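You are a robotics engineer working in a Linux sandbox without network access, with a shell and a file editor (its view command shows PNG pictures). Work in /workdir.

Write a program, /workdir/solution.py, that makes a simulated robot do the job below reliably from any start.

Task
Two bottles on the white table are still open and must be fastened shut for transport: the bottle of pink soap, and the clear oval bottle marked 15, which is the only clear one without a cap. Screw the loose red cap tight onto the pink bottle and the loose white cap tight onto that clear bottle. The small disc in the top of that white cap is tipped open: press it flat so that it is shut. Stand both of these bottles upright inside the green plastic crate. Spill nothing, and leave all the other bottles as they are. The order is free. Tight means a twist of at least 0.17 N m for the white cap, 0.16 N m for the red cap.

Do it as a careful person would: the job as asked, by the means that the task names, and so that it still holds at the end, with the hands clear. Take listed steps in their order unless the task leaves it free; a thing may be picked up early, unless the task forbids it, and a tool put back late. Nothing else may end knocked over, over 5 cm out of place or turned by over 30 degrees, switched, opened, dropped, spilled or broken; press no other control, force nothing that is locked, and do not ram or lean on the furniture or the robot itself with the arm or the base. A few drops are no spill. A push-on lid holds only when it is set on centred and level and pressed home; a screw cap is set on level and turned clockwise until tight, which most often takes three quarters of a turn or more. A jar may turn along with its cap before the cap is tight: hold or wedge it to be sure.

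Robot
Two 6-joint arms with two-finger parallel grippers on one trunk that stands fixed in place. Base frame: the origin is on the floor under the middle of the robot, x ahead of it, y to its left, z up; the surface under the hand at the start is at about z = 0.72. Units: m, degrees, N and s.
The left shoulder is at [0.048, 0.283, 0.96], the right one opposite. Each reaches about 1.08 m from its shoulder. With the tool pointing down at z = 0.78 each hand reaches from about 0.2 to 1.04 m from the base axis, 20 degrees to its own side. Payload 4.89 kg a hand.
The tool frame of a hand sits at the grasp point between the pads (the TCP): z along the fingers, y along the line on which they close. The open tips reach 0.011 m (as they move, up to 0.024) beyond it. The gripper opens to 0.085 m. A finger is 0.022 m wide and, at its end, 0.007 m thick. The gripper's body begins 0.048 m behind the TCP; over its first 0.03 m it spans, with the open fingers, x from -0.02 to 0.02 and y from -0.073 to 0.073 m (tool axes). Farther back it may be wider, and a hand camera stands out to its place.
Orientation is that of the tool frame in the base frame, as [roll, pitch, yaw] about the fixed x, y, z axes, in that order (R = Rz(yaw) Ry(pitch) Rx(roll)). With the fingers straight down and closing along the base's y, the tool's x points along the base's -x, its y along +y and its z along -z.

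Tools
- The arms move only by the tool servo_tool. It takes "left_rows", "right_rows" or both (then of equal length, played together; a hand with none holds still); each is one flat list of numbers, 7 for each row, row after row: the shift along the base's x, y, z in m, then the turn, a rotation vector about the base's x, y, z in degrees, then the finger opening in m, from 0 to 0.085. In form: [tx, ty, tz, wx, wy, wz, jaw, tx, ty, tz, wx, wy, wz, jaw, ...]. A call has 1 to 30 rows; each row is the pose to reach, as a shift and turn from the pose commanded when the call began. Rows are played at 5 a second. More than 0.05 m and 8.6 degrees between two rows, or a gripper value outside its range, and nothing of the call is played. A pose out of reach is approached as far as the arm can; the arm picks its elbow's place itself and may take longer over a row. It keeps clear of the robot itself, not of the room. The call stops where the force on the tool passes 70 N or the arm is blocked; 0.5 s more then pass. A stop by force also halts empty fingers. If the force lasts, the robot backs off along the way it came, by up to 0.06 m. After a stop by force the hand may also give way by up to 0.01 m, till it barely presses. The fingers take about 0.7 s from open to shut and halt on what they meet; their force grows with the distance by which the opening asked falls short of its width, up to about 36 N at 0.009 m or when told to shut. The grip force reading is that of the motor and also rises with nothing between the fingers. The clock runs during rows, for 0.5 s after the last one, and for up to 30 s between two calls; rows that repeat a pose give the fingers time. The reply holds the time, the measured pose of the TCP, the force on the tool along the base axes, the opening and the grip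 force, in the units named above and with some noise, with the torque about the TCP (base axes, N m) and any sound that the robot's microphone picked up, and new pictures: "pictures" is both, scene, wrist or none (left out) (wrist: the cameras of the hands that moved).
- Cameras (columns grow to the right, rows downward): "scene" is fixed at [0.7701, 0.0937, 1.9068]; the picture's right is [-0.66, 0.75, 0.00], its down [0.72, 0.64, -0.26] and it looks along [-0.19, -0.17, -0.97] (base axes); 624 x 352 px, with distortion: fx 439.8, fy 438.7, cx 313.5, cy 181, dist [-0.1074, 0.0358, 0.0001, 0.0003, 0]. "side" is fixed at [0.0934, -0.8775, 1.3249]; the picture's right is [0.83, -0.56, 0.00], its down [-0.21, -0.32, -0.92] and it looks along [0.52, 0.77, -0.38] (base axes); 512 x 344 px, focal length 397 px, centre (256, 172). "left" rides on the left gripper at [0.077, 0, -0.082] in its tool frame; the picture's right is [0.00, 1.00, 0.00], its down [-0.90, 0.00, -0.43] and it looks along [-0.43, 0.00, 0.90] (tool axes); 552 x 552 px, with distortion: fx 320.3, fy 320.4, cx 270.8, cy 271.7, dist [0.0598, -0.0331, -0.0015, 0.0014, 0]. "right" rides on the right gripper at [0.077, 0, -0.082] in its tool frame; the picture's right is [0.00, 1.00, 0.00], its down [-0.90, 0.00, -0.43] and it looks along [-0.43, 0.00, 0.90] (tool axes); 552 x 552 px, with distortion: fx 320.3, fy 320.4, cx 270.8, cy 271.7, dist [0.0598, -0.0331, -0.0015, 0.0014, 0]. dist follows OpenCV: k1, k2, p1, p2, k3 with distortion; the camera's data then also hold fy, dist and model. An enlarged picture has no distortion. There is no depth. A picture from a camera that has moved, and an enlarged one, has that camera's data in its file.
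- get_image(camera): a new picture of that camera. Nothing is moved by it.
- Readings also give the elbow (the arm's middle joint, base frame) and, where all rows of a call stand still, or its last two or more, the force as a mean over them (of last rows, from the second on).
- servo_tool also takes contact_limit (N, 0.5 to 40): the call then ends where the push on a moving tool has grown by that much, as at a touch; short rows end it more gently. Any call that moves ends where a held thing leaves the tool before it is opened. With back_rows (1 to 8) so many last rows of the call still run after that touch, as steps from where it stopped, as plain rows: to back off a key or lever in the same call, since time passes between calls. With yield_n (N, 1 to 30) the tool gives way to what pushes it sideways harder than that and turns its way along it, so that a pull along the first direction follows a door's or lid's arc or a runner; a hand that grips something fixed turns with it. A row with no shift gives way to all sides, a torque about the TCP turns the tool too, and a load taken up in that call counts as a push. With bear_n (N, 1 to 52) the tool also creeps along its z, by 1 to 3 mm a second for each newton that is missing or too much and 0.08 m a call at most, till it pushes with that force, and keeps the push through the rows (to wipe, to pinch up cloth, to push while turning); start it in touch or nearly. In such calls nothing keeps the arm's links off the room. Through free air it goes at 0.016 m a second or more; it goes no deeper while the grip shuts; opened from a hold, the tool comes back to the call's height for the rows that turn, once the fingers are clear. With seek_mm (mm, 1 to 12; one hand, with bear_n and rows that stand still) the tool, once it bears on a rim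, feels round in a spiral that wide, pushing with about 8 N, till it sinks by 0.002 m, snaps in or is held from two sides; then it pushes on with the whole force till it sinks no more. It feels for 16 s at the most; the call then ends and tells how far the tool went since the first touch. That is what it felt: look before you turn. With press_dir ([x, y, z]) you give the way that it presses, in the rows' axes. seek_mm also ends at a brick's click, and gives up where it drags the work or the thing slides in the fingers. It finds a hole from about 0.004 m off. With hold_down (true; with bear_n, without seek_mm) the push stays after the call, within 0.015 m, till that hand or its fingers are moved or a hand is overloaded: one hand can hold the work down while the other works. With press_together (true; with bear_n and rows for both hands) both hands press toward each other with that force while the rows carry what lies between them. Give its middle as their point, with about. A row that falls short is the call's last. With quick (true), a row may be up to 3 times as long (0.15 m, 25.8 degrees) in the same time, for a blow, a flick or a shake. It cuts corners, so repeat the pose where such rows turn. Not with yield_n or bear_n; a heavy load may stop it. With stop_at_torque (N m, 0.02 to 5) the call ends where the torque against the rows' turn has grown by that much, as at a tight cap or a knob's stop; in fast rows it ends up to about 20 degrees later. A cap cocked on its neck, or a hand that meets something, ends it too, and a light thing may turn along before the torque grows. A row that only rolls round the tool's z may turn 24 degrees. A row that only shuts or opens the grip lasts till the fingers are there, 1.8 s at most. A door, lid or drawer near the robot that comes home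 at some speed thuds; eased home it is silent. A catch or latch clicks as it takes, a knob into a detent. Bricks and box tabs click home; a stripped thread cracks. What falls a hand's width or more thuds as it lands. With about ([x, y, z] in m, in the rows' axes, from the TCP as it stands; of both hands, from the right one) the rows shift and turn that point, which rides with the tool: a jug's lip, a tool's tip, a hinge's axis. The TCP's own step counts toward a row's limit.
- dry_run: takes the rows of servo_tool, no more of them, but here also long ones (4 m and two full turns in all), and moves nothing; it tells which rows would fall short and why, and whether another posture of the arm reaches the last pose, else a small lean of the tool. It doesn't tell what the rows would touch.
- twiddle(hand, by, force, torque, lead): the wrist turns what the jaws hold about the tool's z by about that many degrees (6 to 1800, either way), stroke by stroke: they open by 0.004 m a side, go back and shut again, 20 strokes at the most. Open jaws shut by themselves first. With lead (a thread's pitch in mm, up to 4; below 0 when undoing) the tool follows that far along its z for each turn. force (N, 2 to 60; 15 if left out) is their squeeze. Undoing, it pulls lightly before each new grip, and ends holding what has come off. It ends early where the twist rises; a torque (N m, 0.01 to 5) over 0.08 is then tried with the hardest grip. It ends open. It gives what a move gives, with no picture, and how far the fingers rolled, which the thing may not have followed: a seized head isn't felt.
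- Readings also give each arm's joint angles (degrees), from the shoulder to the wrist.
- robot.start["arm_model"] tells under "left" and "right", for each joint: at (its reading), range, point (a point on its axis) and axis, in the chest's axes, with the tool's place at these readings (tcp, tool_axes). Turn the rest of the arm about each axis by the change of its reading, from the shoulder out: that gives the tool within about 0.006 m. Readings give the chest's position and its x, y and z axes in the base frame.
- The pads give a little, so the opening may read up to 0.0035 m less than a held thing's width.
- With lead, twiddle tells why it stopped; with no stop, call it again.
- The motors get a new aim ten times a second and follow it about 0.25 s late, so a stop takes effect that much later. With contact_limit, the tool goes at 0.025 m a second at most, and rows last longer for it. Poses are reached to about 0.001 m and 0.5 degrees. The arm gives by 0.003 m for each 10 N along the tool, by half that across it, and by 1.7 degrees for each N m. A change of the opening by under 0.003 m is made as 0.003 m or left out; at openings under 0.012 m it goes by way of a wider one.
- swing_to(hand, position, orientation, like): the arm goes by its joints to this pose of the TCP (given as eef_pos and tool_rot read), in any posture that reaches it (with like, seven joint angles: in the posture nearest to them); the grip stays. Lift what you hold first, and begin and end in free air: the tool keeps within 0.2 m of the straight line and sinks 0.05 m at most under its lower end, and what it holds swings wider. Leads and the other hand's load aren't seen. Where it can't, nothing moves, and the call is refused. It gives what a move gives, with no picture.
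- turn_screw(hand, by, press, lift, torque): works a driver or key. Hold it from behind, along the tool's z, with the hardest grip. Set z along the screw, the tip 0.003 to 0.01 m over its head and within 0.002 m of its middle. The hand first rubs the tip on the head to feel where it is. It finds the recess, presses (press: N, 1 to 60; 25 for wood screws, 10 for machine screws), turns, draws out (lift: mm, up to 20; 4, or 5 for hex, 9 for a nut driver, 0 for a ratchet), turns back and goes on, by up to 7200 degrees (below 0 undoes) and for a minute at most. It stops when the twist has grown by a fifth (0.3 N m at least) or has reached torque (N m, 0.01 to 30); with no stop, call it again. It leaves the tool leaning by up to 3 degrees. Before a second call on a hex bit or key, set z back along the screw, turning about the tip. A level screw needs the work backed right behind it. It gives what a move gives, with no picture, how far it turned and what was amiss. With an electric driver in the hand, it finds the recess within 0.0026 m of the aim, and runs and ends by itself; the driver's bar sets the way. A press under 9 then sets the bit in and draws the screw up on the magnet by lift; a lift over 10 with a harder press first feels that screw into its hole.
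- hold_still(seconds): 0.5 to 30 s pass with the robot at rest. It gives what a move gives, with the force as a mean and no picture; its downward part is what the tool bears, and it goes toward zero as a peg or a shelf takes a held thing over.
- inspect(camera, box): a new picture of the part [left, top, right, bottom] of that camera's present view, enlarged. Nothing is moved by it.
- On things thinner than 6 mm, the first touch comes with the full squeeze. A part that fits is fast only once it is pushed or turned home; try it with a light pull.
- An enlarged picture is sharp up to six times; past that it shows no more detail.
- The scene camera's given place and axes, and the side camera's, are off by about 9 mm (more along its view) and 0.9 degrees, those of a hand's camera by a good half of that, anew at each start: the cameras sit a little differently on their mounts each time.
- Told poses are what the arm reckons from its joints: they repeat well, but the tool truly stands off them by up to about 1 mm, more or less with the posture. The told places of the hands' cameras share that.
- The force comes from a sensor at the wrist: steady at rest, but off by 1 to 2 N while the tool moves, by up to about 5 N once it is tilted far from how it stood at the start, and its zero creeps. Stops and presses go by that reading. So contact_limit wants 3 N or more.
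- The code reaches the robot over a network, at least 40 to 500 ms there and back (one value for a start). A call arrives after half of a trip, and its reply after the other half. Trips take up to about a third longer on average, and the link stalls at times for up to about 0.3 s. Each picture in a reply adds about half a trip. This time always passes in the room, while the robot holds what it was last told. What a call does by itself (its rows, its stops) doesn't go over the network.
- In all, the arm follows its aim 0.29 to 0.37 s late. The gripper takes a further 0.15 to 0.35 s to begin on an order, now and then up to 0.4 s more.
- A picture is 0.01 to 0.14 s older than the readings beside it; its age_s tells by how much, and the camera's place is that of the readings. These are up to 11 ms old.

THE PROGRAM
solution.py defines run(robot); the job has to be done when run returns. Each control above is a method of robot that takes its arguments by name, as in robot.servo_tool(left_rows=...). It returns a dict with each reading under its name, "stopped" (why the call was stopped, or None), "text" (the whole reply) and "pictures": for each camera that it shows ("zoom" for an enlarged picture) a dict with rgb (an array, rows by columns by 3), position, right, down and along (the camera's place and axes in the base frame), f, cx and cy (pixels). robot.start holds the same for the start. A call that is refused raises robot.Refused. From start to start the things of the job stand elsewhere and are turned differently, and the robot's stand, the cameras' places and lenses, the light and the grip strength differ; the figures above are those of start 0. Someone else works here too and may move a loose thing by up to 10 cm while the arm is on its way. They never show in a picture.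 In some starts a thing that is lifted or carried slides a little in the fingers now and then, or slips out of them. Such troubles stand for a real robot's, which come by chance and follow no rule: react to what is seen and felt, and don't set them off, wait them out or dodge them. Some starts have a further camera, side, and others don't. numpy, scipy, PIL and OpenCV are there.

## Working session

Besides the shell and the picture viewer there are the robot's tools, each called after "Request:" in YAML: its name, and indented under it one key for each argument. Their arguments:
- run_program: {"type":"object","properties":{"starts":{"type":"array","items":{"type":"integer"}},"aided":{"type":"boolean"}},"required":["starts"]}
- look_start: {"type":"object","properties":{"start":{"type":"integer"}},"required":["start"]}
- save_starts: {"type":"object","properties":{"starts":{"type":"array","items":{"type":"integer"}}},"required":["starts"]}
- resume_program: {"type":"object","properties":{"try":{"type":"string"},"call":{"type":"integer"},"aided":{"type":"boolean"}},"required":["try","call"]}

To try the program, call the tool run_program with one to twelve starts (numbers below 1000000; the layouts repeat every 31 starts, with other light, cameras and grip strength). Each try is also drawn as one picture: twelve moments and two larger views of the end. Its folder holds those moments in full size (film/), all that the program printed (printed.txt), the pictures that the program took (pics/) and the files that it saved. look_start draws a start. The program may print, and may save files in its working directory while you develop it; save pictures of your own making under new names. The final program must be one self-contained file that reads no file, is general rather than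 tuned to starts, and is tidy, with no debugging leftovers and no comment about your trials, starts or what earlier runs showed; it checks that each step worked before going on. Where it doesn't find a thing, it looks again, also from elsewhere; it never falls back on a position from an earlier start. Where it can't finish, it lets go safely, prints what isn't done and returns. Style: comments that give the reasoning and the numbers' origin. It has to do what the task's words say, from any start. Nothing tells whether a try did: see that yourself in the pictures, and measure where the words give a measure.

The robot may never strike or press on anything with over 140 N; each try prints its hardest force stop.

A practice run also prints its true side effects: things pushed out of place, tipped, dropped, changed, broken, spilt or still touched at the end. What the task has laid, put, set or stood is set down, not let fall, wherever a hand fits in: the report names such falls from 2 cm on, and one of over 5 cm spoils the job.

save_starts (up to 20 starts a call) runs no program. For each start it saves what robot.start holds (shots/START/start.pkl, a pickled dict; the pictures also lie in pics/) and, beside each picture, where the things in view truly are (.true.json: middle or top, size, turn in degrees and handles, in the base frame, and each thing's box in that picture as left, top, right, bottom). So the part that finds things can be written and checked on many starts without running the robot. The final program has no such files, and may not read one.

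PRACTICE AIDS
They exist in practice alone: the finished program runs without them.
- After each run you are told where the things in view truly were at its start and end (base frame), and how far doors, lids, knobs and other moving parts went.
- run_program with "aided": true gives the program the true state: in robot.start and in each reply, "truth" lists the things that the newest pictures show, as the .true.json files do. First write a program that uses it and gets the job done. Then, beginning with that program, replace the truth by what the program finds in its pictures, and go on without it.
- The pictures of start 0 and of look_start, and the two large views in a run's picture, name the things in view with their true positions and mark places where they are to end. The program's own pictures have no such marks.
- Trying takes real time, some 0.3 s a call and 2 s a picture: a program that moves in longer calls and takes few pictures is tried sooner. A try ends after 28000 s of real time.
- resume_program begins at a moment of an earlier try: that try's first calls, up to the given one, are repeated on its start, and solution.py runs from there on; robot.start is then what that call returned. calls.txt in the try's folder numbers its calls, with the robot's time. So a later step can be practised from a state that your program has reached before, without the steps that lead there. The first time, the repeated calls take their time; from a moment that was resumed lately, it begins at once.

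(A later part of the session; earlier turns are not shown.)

View /workdir/dev/m_oval.png

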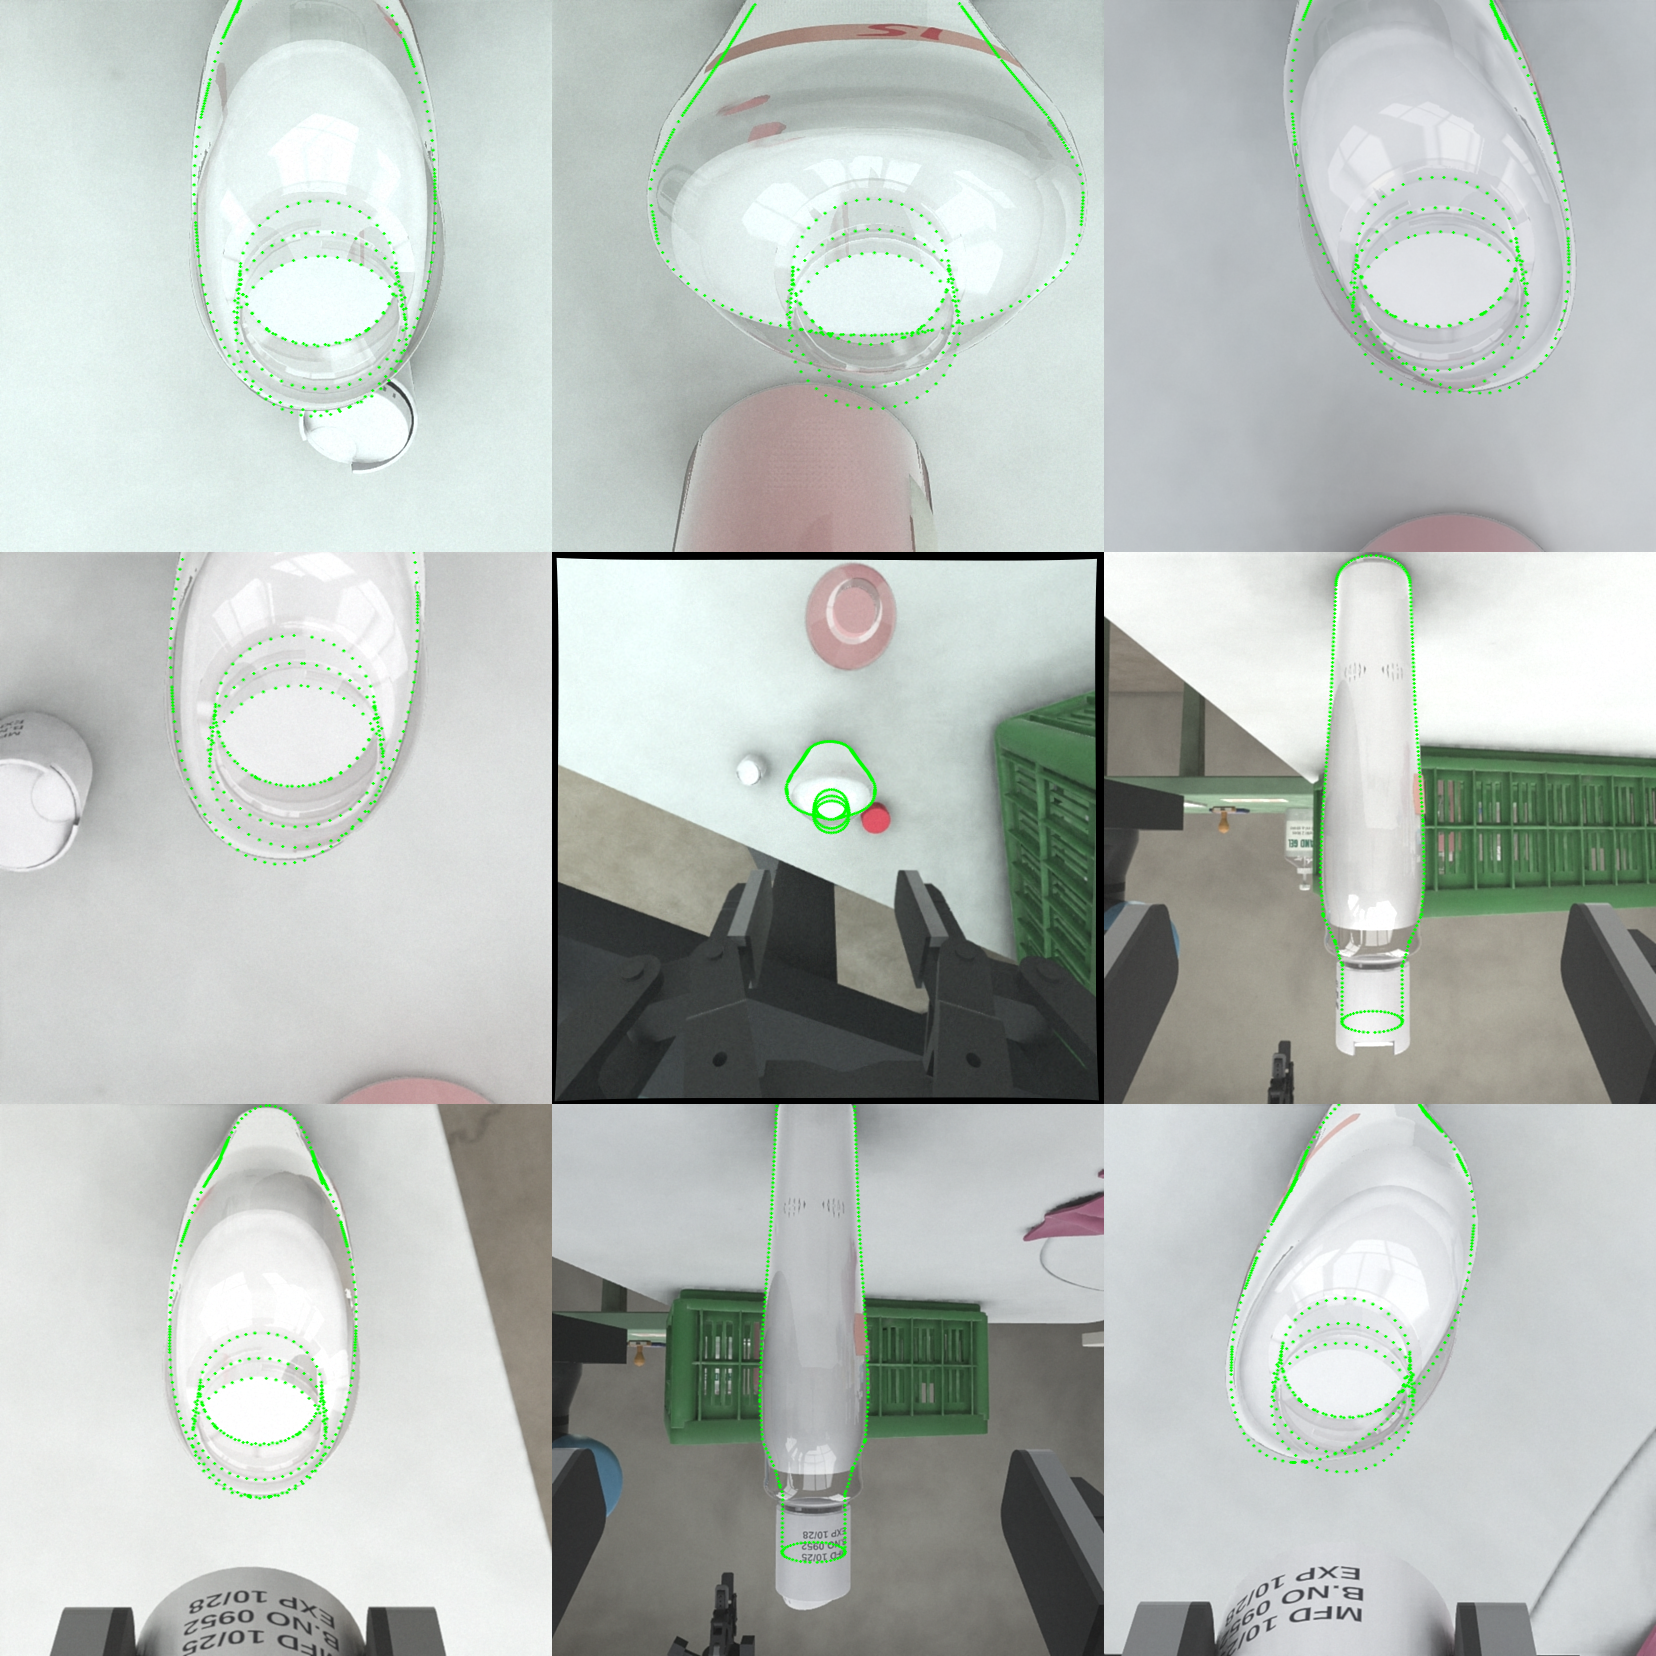

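```bash
cd /workdir && ls && wc -l src/*.py dev/*.py && cat src/10_head.py src/20_arm.py
```

```text
dev
pics
runs
shots
solution.py
src
start0
   60 src/10_head.py
  161 src/20_arm.py
   93 src/30_things.py
  300 src/50_job.py
   91 dev/aided_eyes.py
   41 dev/collect.py
    9 dev/data.py
   19 dev/e1.py
   26 dev/e2.py
   18 dev/e3.py
   14 dev/e4.py
   31 dev/e5.py
   29 dev/e6.py
   14 dev/e7.py
   24 dev/kin.py
   52 dev/lib.py
   13 dev/mont.py
   12 dev/summ.py
   14 dev/t1.py
   24 dev/t2.py
   32 dev/t3.py
   13 dev/trace.py
   14 dev/v1.py
   77 dev/vis.py
   10 dev/x1.py
 1191 total
import cv2
import numpy as np
from scipy.optimize import least_squares, minimize
from scipy.spatial.transform import Rotation

UP = np.array([0.0, 0.0, 1.0])
TABLE = 0.72
STILL = [0.0] * 6


class Trouble(Exception):
    """A step did not work; the text says what was seen or felt."""


def heading(degrees):
    """The level unit vector that points this way."""
    return np.array([np.cos(np.radians(degrees)), np.sin(np.radians(degrees)), 0.0])


def bearing(vector):
    """The direction of a vector seen from above, in degrees."""
    return np.degrees(np.arctan2(vector[1], vector[0]))


def wrap(degrees, middle=0.0):
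    """The same angle, within half a turn of the middle."""
    return (degrees - middle + 180.0) % 360.0 - 180.0 + middle


def apart(a, b):
    """The distance between two points seen from above."""
    return float(np.hypot(a[0] - b[0], a[1] - b[1]))


def pose(point, yaw, tilt=0.0):
    """A hand's pose: x, y, z, yaw, tilt. The jaws always close along a level line.

    With no tilt the fingers point down and the camera stands on the side opposite to yaw.
    A tilt swings the fingers up towards yaw, and the camera under the hand.
    """
    return np.array([*point[:3], yaw, tilt], float)


def axes(where):
    """The tool's x, y and z at a pose, as the columns of a matrix."""
    ahead, tilt = heading(where[3]), np.radians(where[4])
    along = np.sin(tilt) * ahead - np.cos(tilt) * UP
    across = heading(where[3] + 90.0)
    return np.stack([np.cross(across, along), across, along], 1)


def shifted(where, shift):
    return pose(where[:3] + shift, where[3], where[4])


def backed(where, distance):
    """The pose drawn back along the fingers."""
    return shifted(where, -distance * axes(where)[:, 2])


def tip_reach(jaw):
    """How far the finger tips stand beyond the TCP: 0.011 m open, 0.024 m shut, on an arc."""
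    return 0.011 + 0.013 * (1.0 - (jaw / 0.085) ** 3)


def beads(a, b, radius):
    """A rod from a to b as a row of overlapping balls (x, y, z, radius)."""
    count = 2 + int(np.linalg.norm(np.subtract(b, a)) / (0.7 * radius))
    return np.c_[np.linspace(a, b, count), np.full(count, radius)]


def hand_balls(jaw):
    """Balls that cover the hand, in the tool frame; the sizes are read off pictures of it."""
    tip, rods = tip_reach(jaw), []
    for side in (-1, 1):
        pad, knuckle = side * (jaw / 2 + 0.006), side * (jaw / 2 + 0.021)
        crank = side * (0.051 + 0.14 * jaw)
        for x in (-0.005, 0.005):
            rods.append(beads([x, pad, tip - 0.0065], [x, pad, tip - 0.04], 0.007))
            rods.append(beads([x, knuckle, tip - 0.047], [x, crank, tip - 0.095], 0.011))
        rods.append(beads([0, pad, tip - 0.047], [0, side * 0.013, -0.07], 0.013))
        rods.append(beads([0, side * 0.008, -0.067], [0, side * 0.023, -0.085], 0.021))
    for angle in range(0, 360, 30):
        rods.append([[*(0.029 * heading(angle))[:2], -0.111, 0.011]])
    rods.append(beads([0, 0, -0.135], [0, 0, -0.27], 0.041))
    rods.append(beads([0.04, 0, -0.114], [0.07, 0, -0.1], 0.009))
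    rods.append([[0.083, 0, -0.093, 0.02]])
    rods.append(beads([-0.04, 0, -0.094], [-0.04, 0, -0.11], 0.021))
    return np.vstack(rods)


class Link:
    """The robot's controls, with the newest readings kept."""

    def __init__(self, robot):
        self.robot, self.readings = robot, dict(robot.start)

    def call(self, control, **arguments):
        try:
            reply = getattr(self.robot, control)(**arguments)
        except self.robot.Refused as refusal:
            raise Trouble(f"{control} was refused: {refusal}")
        self.readings.update(reply)
        return reply


class Arm:
    """One arm: where its links would be at a pose, and checked moves between poses."""

    def __init__(self, link, side):
        self.link, self.side = link, side
        model = link.readings["arm_model"][side]
        points, joint_axes = np.array(model["point"]), np.array(model["axis"])
        self.shoulder = points[0] + link.readings["chest position"]
        # The links' lengths, and their offsets along the shoulder's level axis, from the model.
        offsets = (points - points[0]) @ joint_axes[1]
        flat = points - np.outer(offsets, joint_axes[1])
        self.upper_arm = np.linalg.norm(flat[3] - flat[1])
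        self.forearm = np.linalg.norm(flat[4] - flat[3])
        self.wrist_offset = offsets[5]
        self.wrist_link = abs((points[6] - points[5]) @ joint_axes[5])
        self.hand_length = abs((model["tcp"] - points[5]) @ joint_axes[6])
        self.jaw = 0.085
        self.yaw = 0.0

    def read(self, name):
        return np.array(self.link.readings[f"{self.side}_{name}"], float)

    @property
    def rotation(self):
        return Rotation.from_euler("xyz", self.read("tool_rot"), degrees=True)

    @property
    def where(self):
        """The measured pose; its yaw is counted on from the last one, as the wrist is wound."""
        _, across, along = self.rotation.as_matrix().T
        yaw = wrap(bearing(across) - 90.0, self.yaw)
        return pose(self.read("eef_pos"), yaw, np.degrees(np.arctan2(along @ heading(yaw), -along[2])))

    def facing(self, point):
        """The way the arm points when its wrist is at this point; also the yaw at mid roll."""
        reach = max(apart(point, self.shoulder), 1.05 * abs(self.wrist_offset))
        return bearing(point[:2] - self.shoulder[:2]) - np.degrees(np.arcsin(self.wrist_offset / reach))

    def balls(self, where, hand):
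        """Balls that cover hand, wrist and forearm at a pose, or None if it is out of easy reach."""
        frame = axes(where)
        centre = where[:3] - self.hand_length * frame[:, 2]
        facing = self.facing(centre)
        ahead, sideways = heading(facing), heading(facing + 90.0)
        bend = np.cross(frame[:, 2], sideways)
        if np.linalg.norm(bend) < 0.35:  # within 20 degrees of the wrist's singular pose
            return None
        bend /= np.linalg.norm(bend)
        wrist = centre - self.wrist_link * bend
        out, high = (wrist - self.shoulder) @ ahead, wrist[2] - self.shoulder[2]
        cosine = (out ** 2 + high ** 2 - self.upper_arm ** 2 - self.forearm ** 2) / (2 * self.upper_arm * self.forearm)
        roll = np.degrees(np.arctan2(np.cross(bend, frame[:, 0]) @ frame[:, 2], -bend @ frame[:, 0]))
        # The elbow stays between 20 and 150 degrees, the roll 5 short of its stops at 175.
        if not -0.87 < cosine < 0.94 or abs(roll) > 170.0 or abs(where[3] - facing) > 180.0 or out < 0.12:
            return None
        elbow_bend = np.arccos(cosine)
        rise = np.arctan2(high, out) + np.arctan2(self.forearm * np.sin(elbow_bend), self.upper_arm + self.forearm * cosine)
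        elbow = self.shoulder + self.upper_arm * (np.cos(rise) * ahead + np.sin(rise) * UP)
        inner = wrist - self.wrist_offset * sideways
        return np.vstack([np.c_[where[:3] + hand[:, :3] @ frame.T, hand[:, 3]],
                          beads(centre, wrist - 0.025 * bend, 0.043),
                          beads(wrist, inner - 0.2 * self.wrist_offset * sideways, 0.043),
                          beads(inner, elbow, 0.045)])

    def play(self, rows, **options):
        """Play rows of shift and turn with the present opening; tells whether a touch ended them."""
        flat = [float(number) for row in rows for number in (*row, self.jaw)]
        stopped = self.link.call("servo_tool", **{self.side + "_rows": flat}, **options)["stopped"]
        if stopped and not ("contact_limit" in options and "as was asked" in stopped):
            raise Trouble(f"the {self.side} arm {stopped}")
        return bool(stopped)

    def move(self, goal, step=0.045, **options):
        """Go straight to a pose by this step a row; tells whether a touch ended the move."""
        while True:
            start, rotation = self.where, self.rotation
            way = goal - start
            count = int(np.ceil(max(np.linalg.norm(way[:3]) / step, np.hypot(way[3], way[4]) / 7.8, 1)))
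            part = min(count, 22)  # 22 rows keep a call's turn under half a turn
            rows = []
            for row in range(1, part + 1):
                via = start + way * row / count
                turn = Rotation.from_matrix(axes(via)) * rotation.inv()
                rows.append([*(via - start)[:3], *turn.as_rotvec(degrees=True)])
            self.yaw = via[3]
            if self.play(rows, **options):
                return True
            for patience in range(3, -1, -1):  # the arm lags, most of all where its wrist must swing
                miss = self.where - via
                if np.linalg.norm(miss[:3]) < 0.004 and np.hypot(miss[3], miss[4]) < 2.0:
                    break
                if not patience:
                    raise Trouble(f"the {self.side} arm fell short of {np.round(via, 3)}")
                self.play([STILL] * 2)
            if part == count:
                return False

    def roll(self, degrees, step=23.0, **options):
        """Turn about the tool's own z, anticlockwise from above."""
        count = int(np.ceil(abs(degrees) / step))
        axis, before = -self.rotation.as_matrix()[:, 2], self.read("joint angles")[6]
        rows = [[0, 0, 0, *(axis * degrees * row / count)] for row in range(1, count + 1)]
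        yaw = self.where[3]
        try:
            self.play(rows + rows[-1:], **options)
        finally:
            self.yaw = yaw + np.sign(degrees) * abs(self.read("joint angles")[6] - before)

    def grip(self, jaw):
        """Set the opening, wait for the fingers, and tell the opening that they reached."""
        if jaw != self.jaw:
            self.jaw = jaw
            self.play([STILL] * 2)
        return float(self.read("gripper_width"))
```

```bash
cd /workdir && cat src/30_things.py src/50_job.py
```

```text
OPEN, CAPPED, THREADED, TIGHT, SHUT, CRATED = range(6)


class Thing:
    """A cap or a bottle: level ellipses (height, half length, half width) stacked on its foot."""

    def __init__(self, name, rings):
        self.name, self.rings = name, np.array(rings) / 1000.0
        self.foot, self.yaw = None, 0.0

    @property
    def height(self):
        return self.rings[-1, 0]

    @property
    def width(self):
        """The width at the top: of a cap, or of a bottle's neck."""
        return 2 * self.rings[-1, 1]

    @property
    def top(self):
        return self.foot + self.height * UP

    def gap(self, balls):
        """The least room between these balls and the thing."""
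        if self.foot is None:
            return np.inf
        offset = balls[:, :3] - self.foot
        along, across = np.abs(offset @ heading(self.yaw)), offset @ heading(self.yaw + 90.0)
        least = np.inf
        for low, high in zip(self.rings, self.rings[1:]):
            long, short = np.maximum(low, high)[1:]
            level = np.hypot(np.maximum(along - (long - short), 0), across) - short
            plumb = np.maximum(low[0] - offset[:, 2], offset[:, 2] - high[0])
            least = min(least, np.min(np.hypot(np.maximum(level, 0), np.maximum(plumb, 0)) - balls[:, 3]))
        return least


class Bottle(Thing):
    """A bottle with its cap, and how far the work on it has come."""

    def __init__(self, name, rings, cap, seat, twist, disc):
        super().__init__(name, rings)
        self.cap, self.seat, self.twist, self.disc = cap, seat, twist, disc
        self.stage = OPEN

    @property
    def capped(self):
        return self.stage != OPEN

    def body_balls(self):
        radius = self.rings[:, 1].max()
        return beads(self.foot + radius * UP, self.top - radius * UP, radius)

    def stand(self, point):
        """Note where the bottle stands; a cap that is screwed on goes with it."""
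        self.foot = np.array(point, float)
        if self.capped:
            self.cap.foot = self.foot + self.seat * UP


class Crate:
    """The crate's outer measures; its rim is 0.015 m wide."""
    name, half, height, floor, rim = "green crate", np.array([0.2, 0.15]), 0.17, 0.012, 0.015

    def __init__(self):
        self.foot, self.yaw = None, 0.0

    def outside(self, points):
        """How far these points lie outside the crate's outline, seen from above; below 0 inside."""
        offset = points[..., :3] - self.foot
        beyond = np.abs(np.stack([offset @ heading(self.yaw), offset @ heading(self.yaw + 90.0)], -1)) - self.half
        return np.linalg.norm(np.maximum(beyond, 0), axis=-1) + np.minimum(beyond.max(-1), 0)

    def gap(self, balls):
        if self.foot is None:
            return np.inf
        level = np.maximum(np.abs(self.outside(balls) + self.rim / 2) - self.rim / 2, 0)
        plumb = np.maximum(balls[:, 2] - self.foot[2] - self.height, 0)
        return np.min(np.hypot(level, plumb) - balls[:, 3])


def make_bottles():
    """The two bottles and their caps; the measures, in mm, are read off close pictures."""
    red = Thing("red cap", [(0, 15, 15), (19, 15, 15)])
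    white = Thing("white cap", [(0, 12.8, 12.8), (26, 12.8, 12.8)])
    pink = Bottle("pink bottle", [(0, 28.5, 28.5), (105, 28.5, 28.5), (124, 15.5, 15.5), (127, 12.3, 12.3), (145, 12.3, 12.3)],
                  red, seat=0.1295, twist=0.16, disc=False)
    oval = Bottle("oval bottle", [(0, 24, 15), (110, 32.5, 18), (132, 30, 17), (137, 11, 11), (154, 11, 11)],
                  white, seat=0.138, twist=0.17, disc=True)
    return pink, oval


SAFE = 0.96
PARK = {"left": pose([0.35, 0.55, 1.2], 0.0), "right": pose([0.35, -0.55, 1.2], 0.0)}


def cap_grip(foot, yaw, tilt=0.0):
    """The pose that grips an upright cap, with the fingers' lowest corner 0.005 m over its rim."""
    lean = np.radians(tilt)
    pads = foot + (0.005 + 0.008 * np.cos(lean) + 0.011 * abs(np.sin(lean))) * UP
    return backed(pose(pads, yaw, tilt), tip_reach(0.0) - 0.008)


def body_grip(foot, yaw):
    """The pose that holds a bottle at half its height, from the side and 30 degrees from above."""
    return pose(foot + 0.075 * UP - 0.006 * heading(yaw), yaw, 60.0)


def at_height(where, z):
    return pose([where[0], where[1], z], where[3], where[4])


def drawn_out(where):
    """The pose drawn back along the fingers till they are clear of whatever they stood round."""
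    if where[4] > 45.0:
        return backed(where, 0.09)
    return backed(where, max(0.045, (SAFE - where[2]) / np.cos(np.radians(where[4]))))


class Job:
    def __init__(self, robot):
        self.link = Link(robot)
        self.left, self.right = Arm(self.link, "left"), Arm(self.link, "right")
        self.bottles, self.crate = make_bottles(), Crate()
        self.things = [*self.bottles, *(bottle.cap for bottle in self.bottles), self.crate]
        self.taken = None

    # Planning

    def room(self, balls, ignore=()):
        if balls is None:
            return -np.inf
        return min(thing.gap(balls) for thing in self.things if thing not in ignore)

    def room_for(self, arm, poses, jaw, ignore=()):
        hand = hand_balls(jaw)
        return min(self.room(arm.balls(where, hand), ignore) for where in poses)

    def plan_pick(self, arm, cap, jaw):
        """The least tilted grip on a cap that leaves room; with it, the room that it leaves."""
        best = (-np.inf, None, 0.0)
        for tilt in (0, 10, -10, 20, -20, 30, -30):
            for turn in range(-160, 161, 10):
                grip = cap_grip(cap.foot, arm.facing(cap.foot) + turn, tilt)
                room = self.room_for(arm, np.linspace(grip, drawn_out(grip), 9), jaw, [cap])
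                worth = min(room, 0.008) + 0.1 * min(room, 0.03) - 2e-4 * abs(tilt) - 5e-6 * abs(turn)
                if worth > best[0]:
                    best = (worth, grip, room)
            if best[2] >= 0.008:
                break
        return best[1:]

    def plan_station(self, bottle):
        """A free spot where the left hand can hold the bottle while the right one turns the cap."""
        own, spots = [bottle, bottle.cap], []
        for x in np.arange(0.42, 0.63, 0.02):
            for y in np.arange(0.06, 0.37, 0.02):
                foot = np.array([x, y, TABLE])
                for yaw in (-90.0, -75.0, -105.0, -60.0, -120.0):
                    spots.append((apart(foot, [0.52, 0.24]) + 0.3 * apart(foot, bottle.foot) + 0.001 * abs(yaw + 90), foot, yaw))
        for _, foot, yaw in sorted(spots, key=lambda spot: spot[0]):
            grip, cap = body_grip(foot, yaw), cap_grip(foot + bottle.seat * UP, self.right.facing(foot))
            if (self.eyes.bare(foot, 0.06) and self.room(beads(foot, foot + 0.17 * UP, 0.035), own) > 0.03
                    and self.room_for(self.left, self.way_in(grip), 0.085, own) > 0.015
                    and self.room_for(self.right, [cap, at_height(cap, 1.1)], 0.085, own) > 0.015):
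                return foot, yaw
        raise Trouble("there is no free spot to hold the bottle at")

    @staticmethod
    def way_in(grip):
        ready = drawn_out(grip)
        return [pose([ready[0], ready[1], SAFE], grip[3]), at_height(ready, SAFE), ready, backed(grip, 0.045), grip]

    def plan_berth(self, bottle):
        """A spot near the middle of the crate, clear of its walls and of the other bottle."""
        spots = []
        for along in np.arange(-0.12, 0.121, 0.02):
            for across in np.arange(-0.06, 0.061, 0.02):
                foot = self.crate.foot + along * heading(self.crate.yaw) + across * heading(self.crate.yaw + 90.0)
                spots.append((np.hypot(abs(along) - 0.06, across) + 0.05 * apart(foot, self.right.shoulder), foot + self.crate.floor * UP))
        for _, foot in sorted(spots, key=lambda spot: spot[0]):
            grip = cap_grip(foot + bottle.seat * UP, self.right.facing(foot))
            if (self.room(beads(foot, foot + 0.17 * UP, 0.035), [bottle, bottle.cap]) > 0.035
                    and self.room_for(self.right, [grip, at_height(grip, 1.1)], 0.05, [bottle, bottle.cap]) > 0.015):
                return foot
        raise Trouble("no free spot in the crate is in reach")

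    # Moves

    def travel(self, arm, goal, step=0.045):
        """Up to a height that clears everything, across, and down to the goal."""
        if arm.where[2] < SAFE - 0.04:
            arm.move(at_height(arm.where, SAFE), step)
        start, over = arm.where, at_height(goal, max(goal[2], SAFE - 0.03))
        wound = start[3] - arm.facing(start) + arm.facing(goal)
        if abs(goal[3] - wound) > 70.0 and abs(goal[4]) < 1.0:  # a pure roll may go three times as fast
            if np.linalg.norm((over - start)[:3]) > 0.003 or abs(start[4]) > 1.0:
                arm.move(pose(over, wound), step)
            arm.roll(goal[3] - arm.where[3])
        else:
            arm.move(over, step)
        if goal[2] < over[2]:
            arm.move(goal, step)

    def take(self, arm, thing, cap, yaw, tilt=0.0):
        """Come down on a cap along the fingers, look once more from close by, and grip it."""
        arm.grip(0.05)
        grip = cap_grip(cap.foot, yaw, tilt)
        self.travel(arm, drawn_out(grip) if thing is cap else backed(grip, 0.055))
        self.eyes.glance(arm, thing)
        if thing is cap:
            arm.move(backed(cap_grip(cap.foot, yaw, tilt), 0.05), 0.03)
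            self.eyes.glance(arm, thing)
        grip = cap_grip(cap.foot, yaw, tilt)
        arm.move(backed(grip, 0.035))
        arm.move(grip, 0.008)
        width = arm.grip(0.0)
        if abs(width - cap.width) > 0.003:
            raise Trouble(f"the fingers read {width:.4f} m on the {cap.name}")
        return grip

    def set_down(self, arm, goal):
        arm.move(shifted(goal, 0.012 * UP), 0.025)
        if not arm.move(shifted(goal, -0.008 * UP), 0.003, contact_limit=4):
            raise Trouble("the load did not touch down")
        say("touch down", (arm.where - goal)[:3] * 1000)
        self.taken = None

    def carry(self, arm, bottle, goal):
        """Take the bottle that the hand grips by its cap to this pose, and set it down there."""
        start, own = arm.where, [bottle, bottle.cap]
        way = [bottle.body_balls() + [*(share * (goal - start)[:2]), 0, 0] for share in np.linspace(0, 1, 25)]
        for lift in np.arange(0.025, 0.25, 0.02):
            if lift > 0.19 or self.room(np.vstack(way) + [0, 0, lift, 0], own) > 0.025:
                break
        self.taken = arm, start
        arm.move(shifted(start, 0.012 * UP), 0.006)
        self.eyes.check_load(arm, bottle)
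        arm.move(shifted(start, lift * UP), 0.025)
        arm.move(at_height(goal, start[2] + lift), 0.025)
        self.eyes.check_load(arm, bottle)
        self.set_down(arm, goal)
        self.eyes.check_load(arm, bottle)
        bottle.yaw += (arm.where - start)[3]

    def let_go(self, arm):
        """Open, and draw back along the fingers till they are clear."""
        arm.grip(0.085 if arm.where[4] > 45.0 else 0.05)
        arm.move(drawn_out(arm.where), 0.02)

    def park(self, arm):
        if arm.where[2] < SAFE - 0.01:
            self.let_go(arm)
        self.travel(arm, PARK[arm.side])

    # Steps

    def put_cap_on(self, bottle):
        arm, cap = self.left, bottle.cap
        grip, room = self.plan_pick(arm, cap, 0.05)
        say("pick", cap.name, grip, "room", round(room, 4))
        if room < 0.002:
            raise Trouble(f"there is no room to grip the {cap.name}")
        grip = self.take(arm, cap, cap, *grip[3:])
        self.taken = arm, grip
        arm.move(drawn_out(grip), 0.025)
        self.eyes.check_cap(arm, cap)
        side = 1 if grip[3] > arm.facing(grip) else -1
        for turn in (90, -90):
            self.travel(arm, pose([*bottle.foot[:2], SAFE], arm.facing(bottle.foot) + side * turn), 0.03)
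            self.eyes.glance(arm, bottle)
        onto = cap_grip(bottle.top, arm.where[3], grip[4])
        arm.move(shifted(onto, 0.03 * UP), 0.02)
        self.eyes.check_cap(arm, cap)
        self.eyes.glance(arm, bottle)
        onto = shifted(cap_grip(bottle.top, arm.where[3], grip[4]), -self.eyes.cap_shift(arm, cap, onto))
        arm.move(shifted(onto, 0.004 * UP), 0.01)
        arm.move(shifted(onto, -0.02 * UP), 0.002, contact_limit=4)
        depth = onto[2] - arm.where[2]
        say("set on depth", round(depth, 4), "force", arm.read("force"))
        if not 0.007 < depth < 0.018:
            raise Trouble(f"the {cap.name} went {depth:.4f} m over the neck")
        self.taken, bottle.stage = None, CAPPED
        bottle.stand(bottle.foot)
        self.let_go(arm)

    def run_down(self, bottle):
        arm = self.left
        for stroke in range(2):
            grip = self.take(arm, bottle, bottle.cap, arm.facing(bottle.foot) + 150.0)
            arm.roll(-300.0, bear_n=8)
            say("run down", arm.where - grip, arm.read("torque"))
            self.let_go(arm)
        bottle.stage = THREADED

    def hold(self, bottle):
        """Carry the bottle to a spot that both hands reach, and grip its body there with the left."""
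        arm = self.left
        self.travel(arm, pose([*bottle.foot[:2], SAFE], arm.where[3]))
        self.eyes.glance(arm, bottle)
        foot, yaw = self.plan_station(bottle)
        say("station", foot, yaw)
        turn = wrap(2 * (yaw - bottle.yaw)) / 2 if bottle.rings[1, 1] > bottle.rings[1, 2] else 0.0
        grip = self.take(arm, bottle, bottle.cap, yaw - turn if turn < 0 else arm.facing(foot) - turn)
        self.carry(arm, bottle, cap_grip(foot + bottle.seat * UP, grip[3] + turn))
        bottle.stand(foot)
        self.let_go(arm)
        self.eyes.glance(arm, bottle)
        arm.grip(0.085)
        way = self.way_in(body_grip(bottle.foot, yaw))
        self.travel(arm, way[0])
        arm.move(way[1])
        arm.move(way[2], 0.03)
        self.eyes.glance(arm, bottle)
        arm.move(body_grip(bottle.foot, yaw), 0.012)
        say("held", arm.grip(0.0), arm.read("joint angles"))

    def tighten(self, bottle):
        arm = self.right
        grip = self.take(arm, bottle, bottle.cap, arm.facing(bottle.foot) + 30.0)
        slack, twist = arm.read("torque")[2], 0.0
        while twist < 1.5 * bottle.twist and grip[3] - arm.where[3] < 180.0:
            arm.roll(-8.0 if twist < 0.1 else -3.0, 4.0)
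            twist = arm.read("torque")[2] - slack
            say("twist", round(twist, 3), "after", round(arm.where[3] - grip[3], 1), arm.read("force"), arm.read("grasp_force"))
        self.let_go(arm)
        if twist < 1.5 * bottle.twist:
            raise Trouble("not tight")
        bottle.stage = TIGHT

    def shut_disc(self, bottle):
        arm, cap = self.right, bottle.cap
        flat = pose(cap.top + tip_reach(0.0) * UP, arm.where[3])
        arm.grip(0.0)
        arm.move(shifted(flat, 0.01 * UP), 0.015)
        arm.move(shifted(flat, -0.005 * UP), 0.002, contact_limit=4)
        first = arm.where[2]
        arm.play([STILL] * 6, bear_n=44)
        say("press", arm.where[2] - flat[2], arm.read("force"))
        arm.play([[0, 0, 0.01 * row, 0, 0, 0] for row in range(1, 5)])
        say("after lift", arm.where[2] - flat[2])
        arm.move(shifted(flat, 0.006 * UP), 0.01)
        arm.move(shifted(flat, -0.005 * UP), 0.002, contact_limit=4)
        say("disc", first - flat[2], arm.where[2] - flat[2])
        arm.move(at_height(flat, SAFE), 0.02)

    def fasten(self, bottle):
        self.hold(bottle)
        if bottle.stage < TIGHT:
            self.tighten(bottle)
        if bottle.disc:
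            self.shut_disc(bottle)
        bottle.stage = SHUT
        self.park(self.left)

    def put_in_crate(self, bottle):
        arm = self.right
        foot = self.plan_berth(bottle)
        grip = self.take(arm, bottle, bottle.cap, (arm.facing(foot) + arm.facing(bottle.foot)) / 2)
        self.carry(arm, bottle, cap_grip(foot + bottle.seat * UP, grip[3]))
        bottle.stand(foot)
        self.let_go(arm)
        self.eyes.glance(arm, bottle)
        bottle.stage = CRATED
        self.park(arm)

    def recover(self):
        if self.taken:
            arm, home = self.taken
            if arm.read("gripper_width") > 0.015:
                self.travel(arm, shifted(home, 0.02 * UP), 0.025)
                self.set_down(arm, home)
            self.taken = None
        self.park(self.right)
        self.park(self.left)

    def do(self):
        steps = {OPEN: self.put_cap_on, CAPPED: self.run_down, THREADED: self.fasten, TIGHT: self.fasten, SHUT: self.put_in_crate}
        self.park(self.right)
        for attempt in range(6):
            try:
                self.eyes.survey()
                for bottle in sorted(self.bottles, key=lambda b: -1 if b.capped else abs(self.plan_pick(self.left, b.cap, 0.05)[0][4])):
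                    while bottle.stage != CRATED:
                        steps[bottle.stage](bottle)
                return
            except Trouble as trouble:
                self.eyes.report(trouble)
                self.recover()
```

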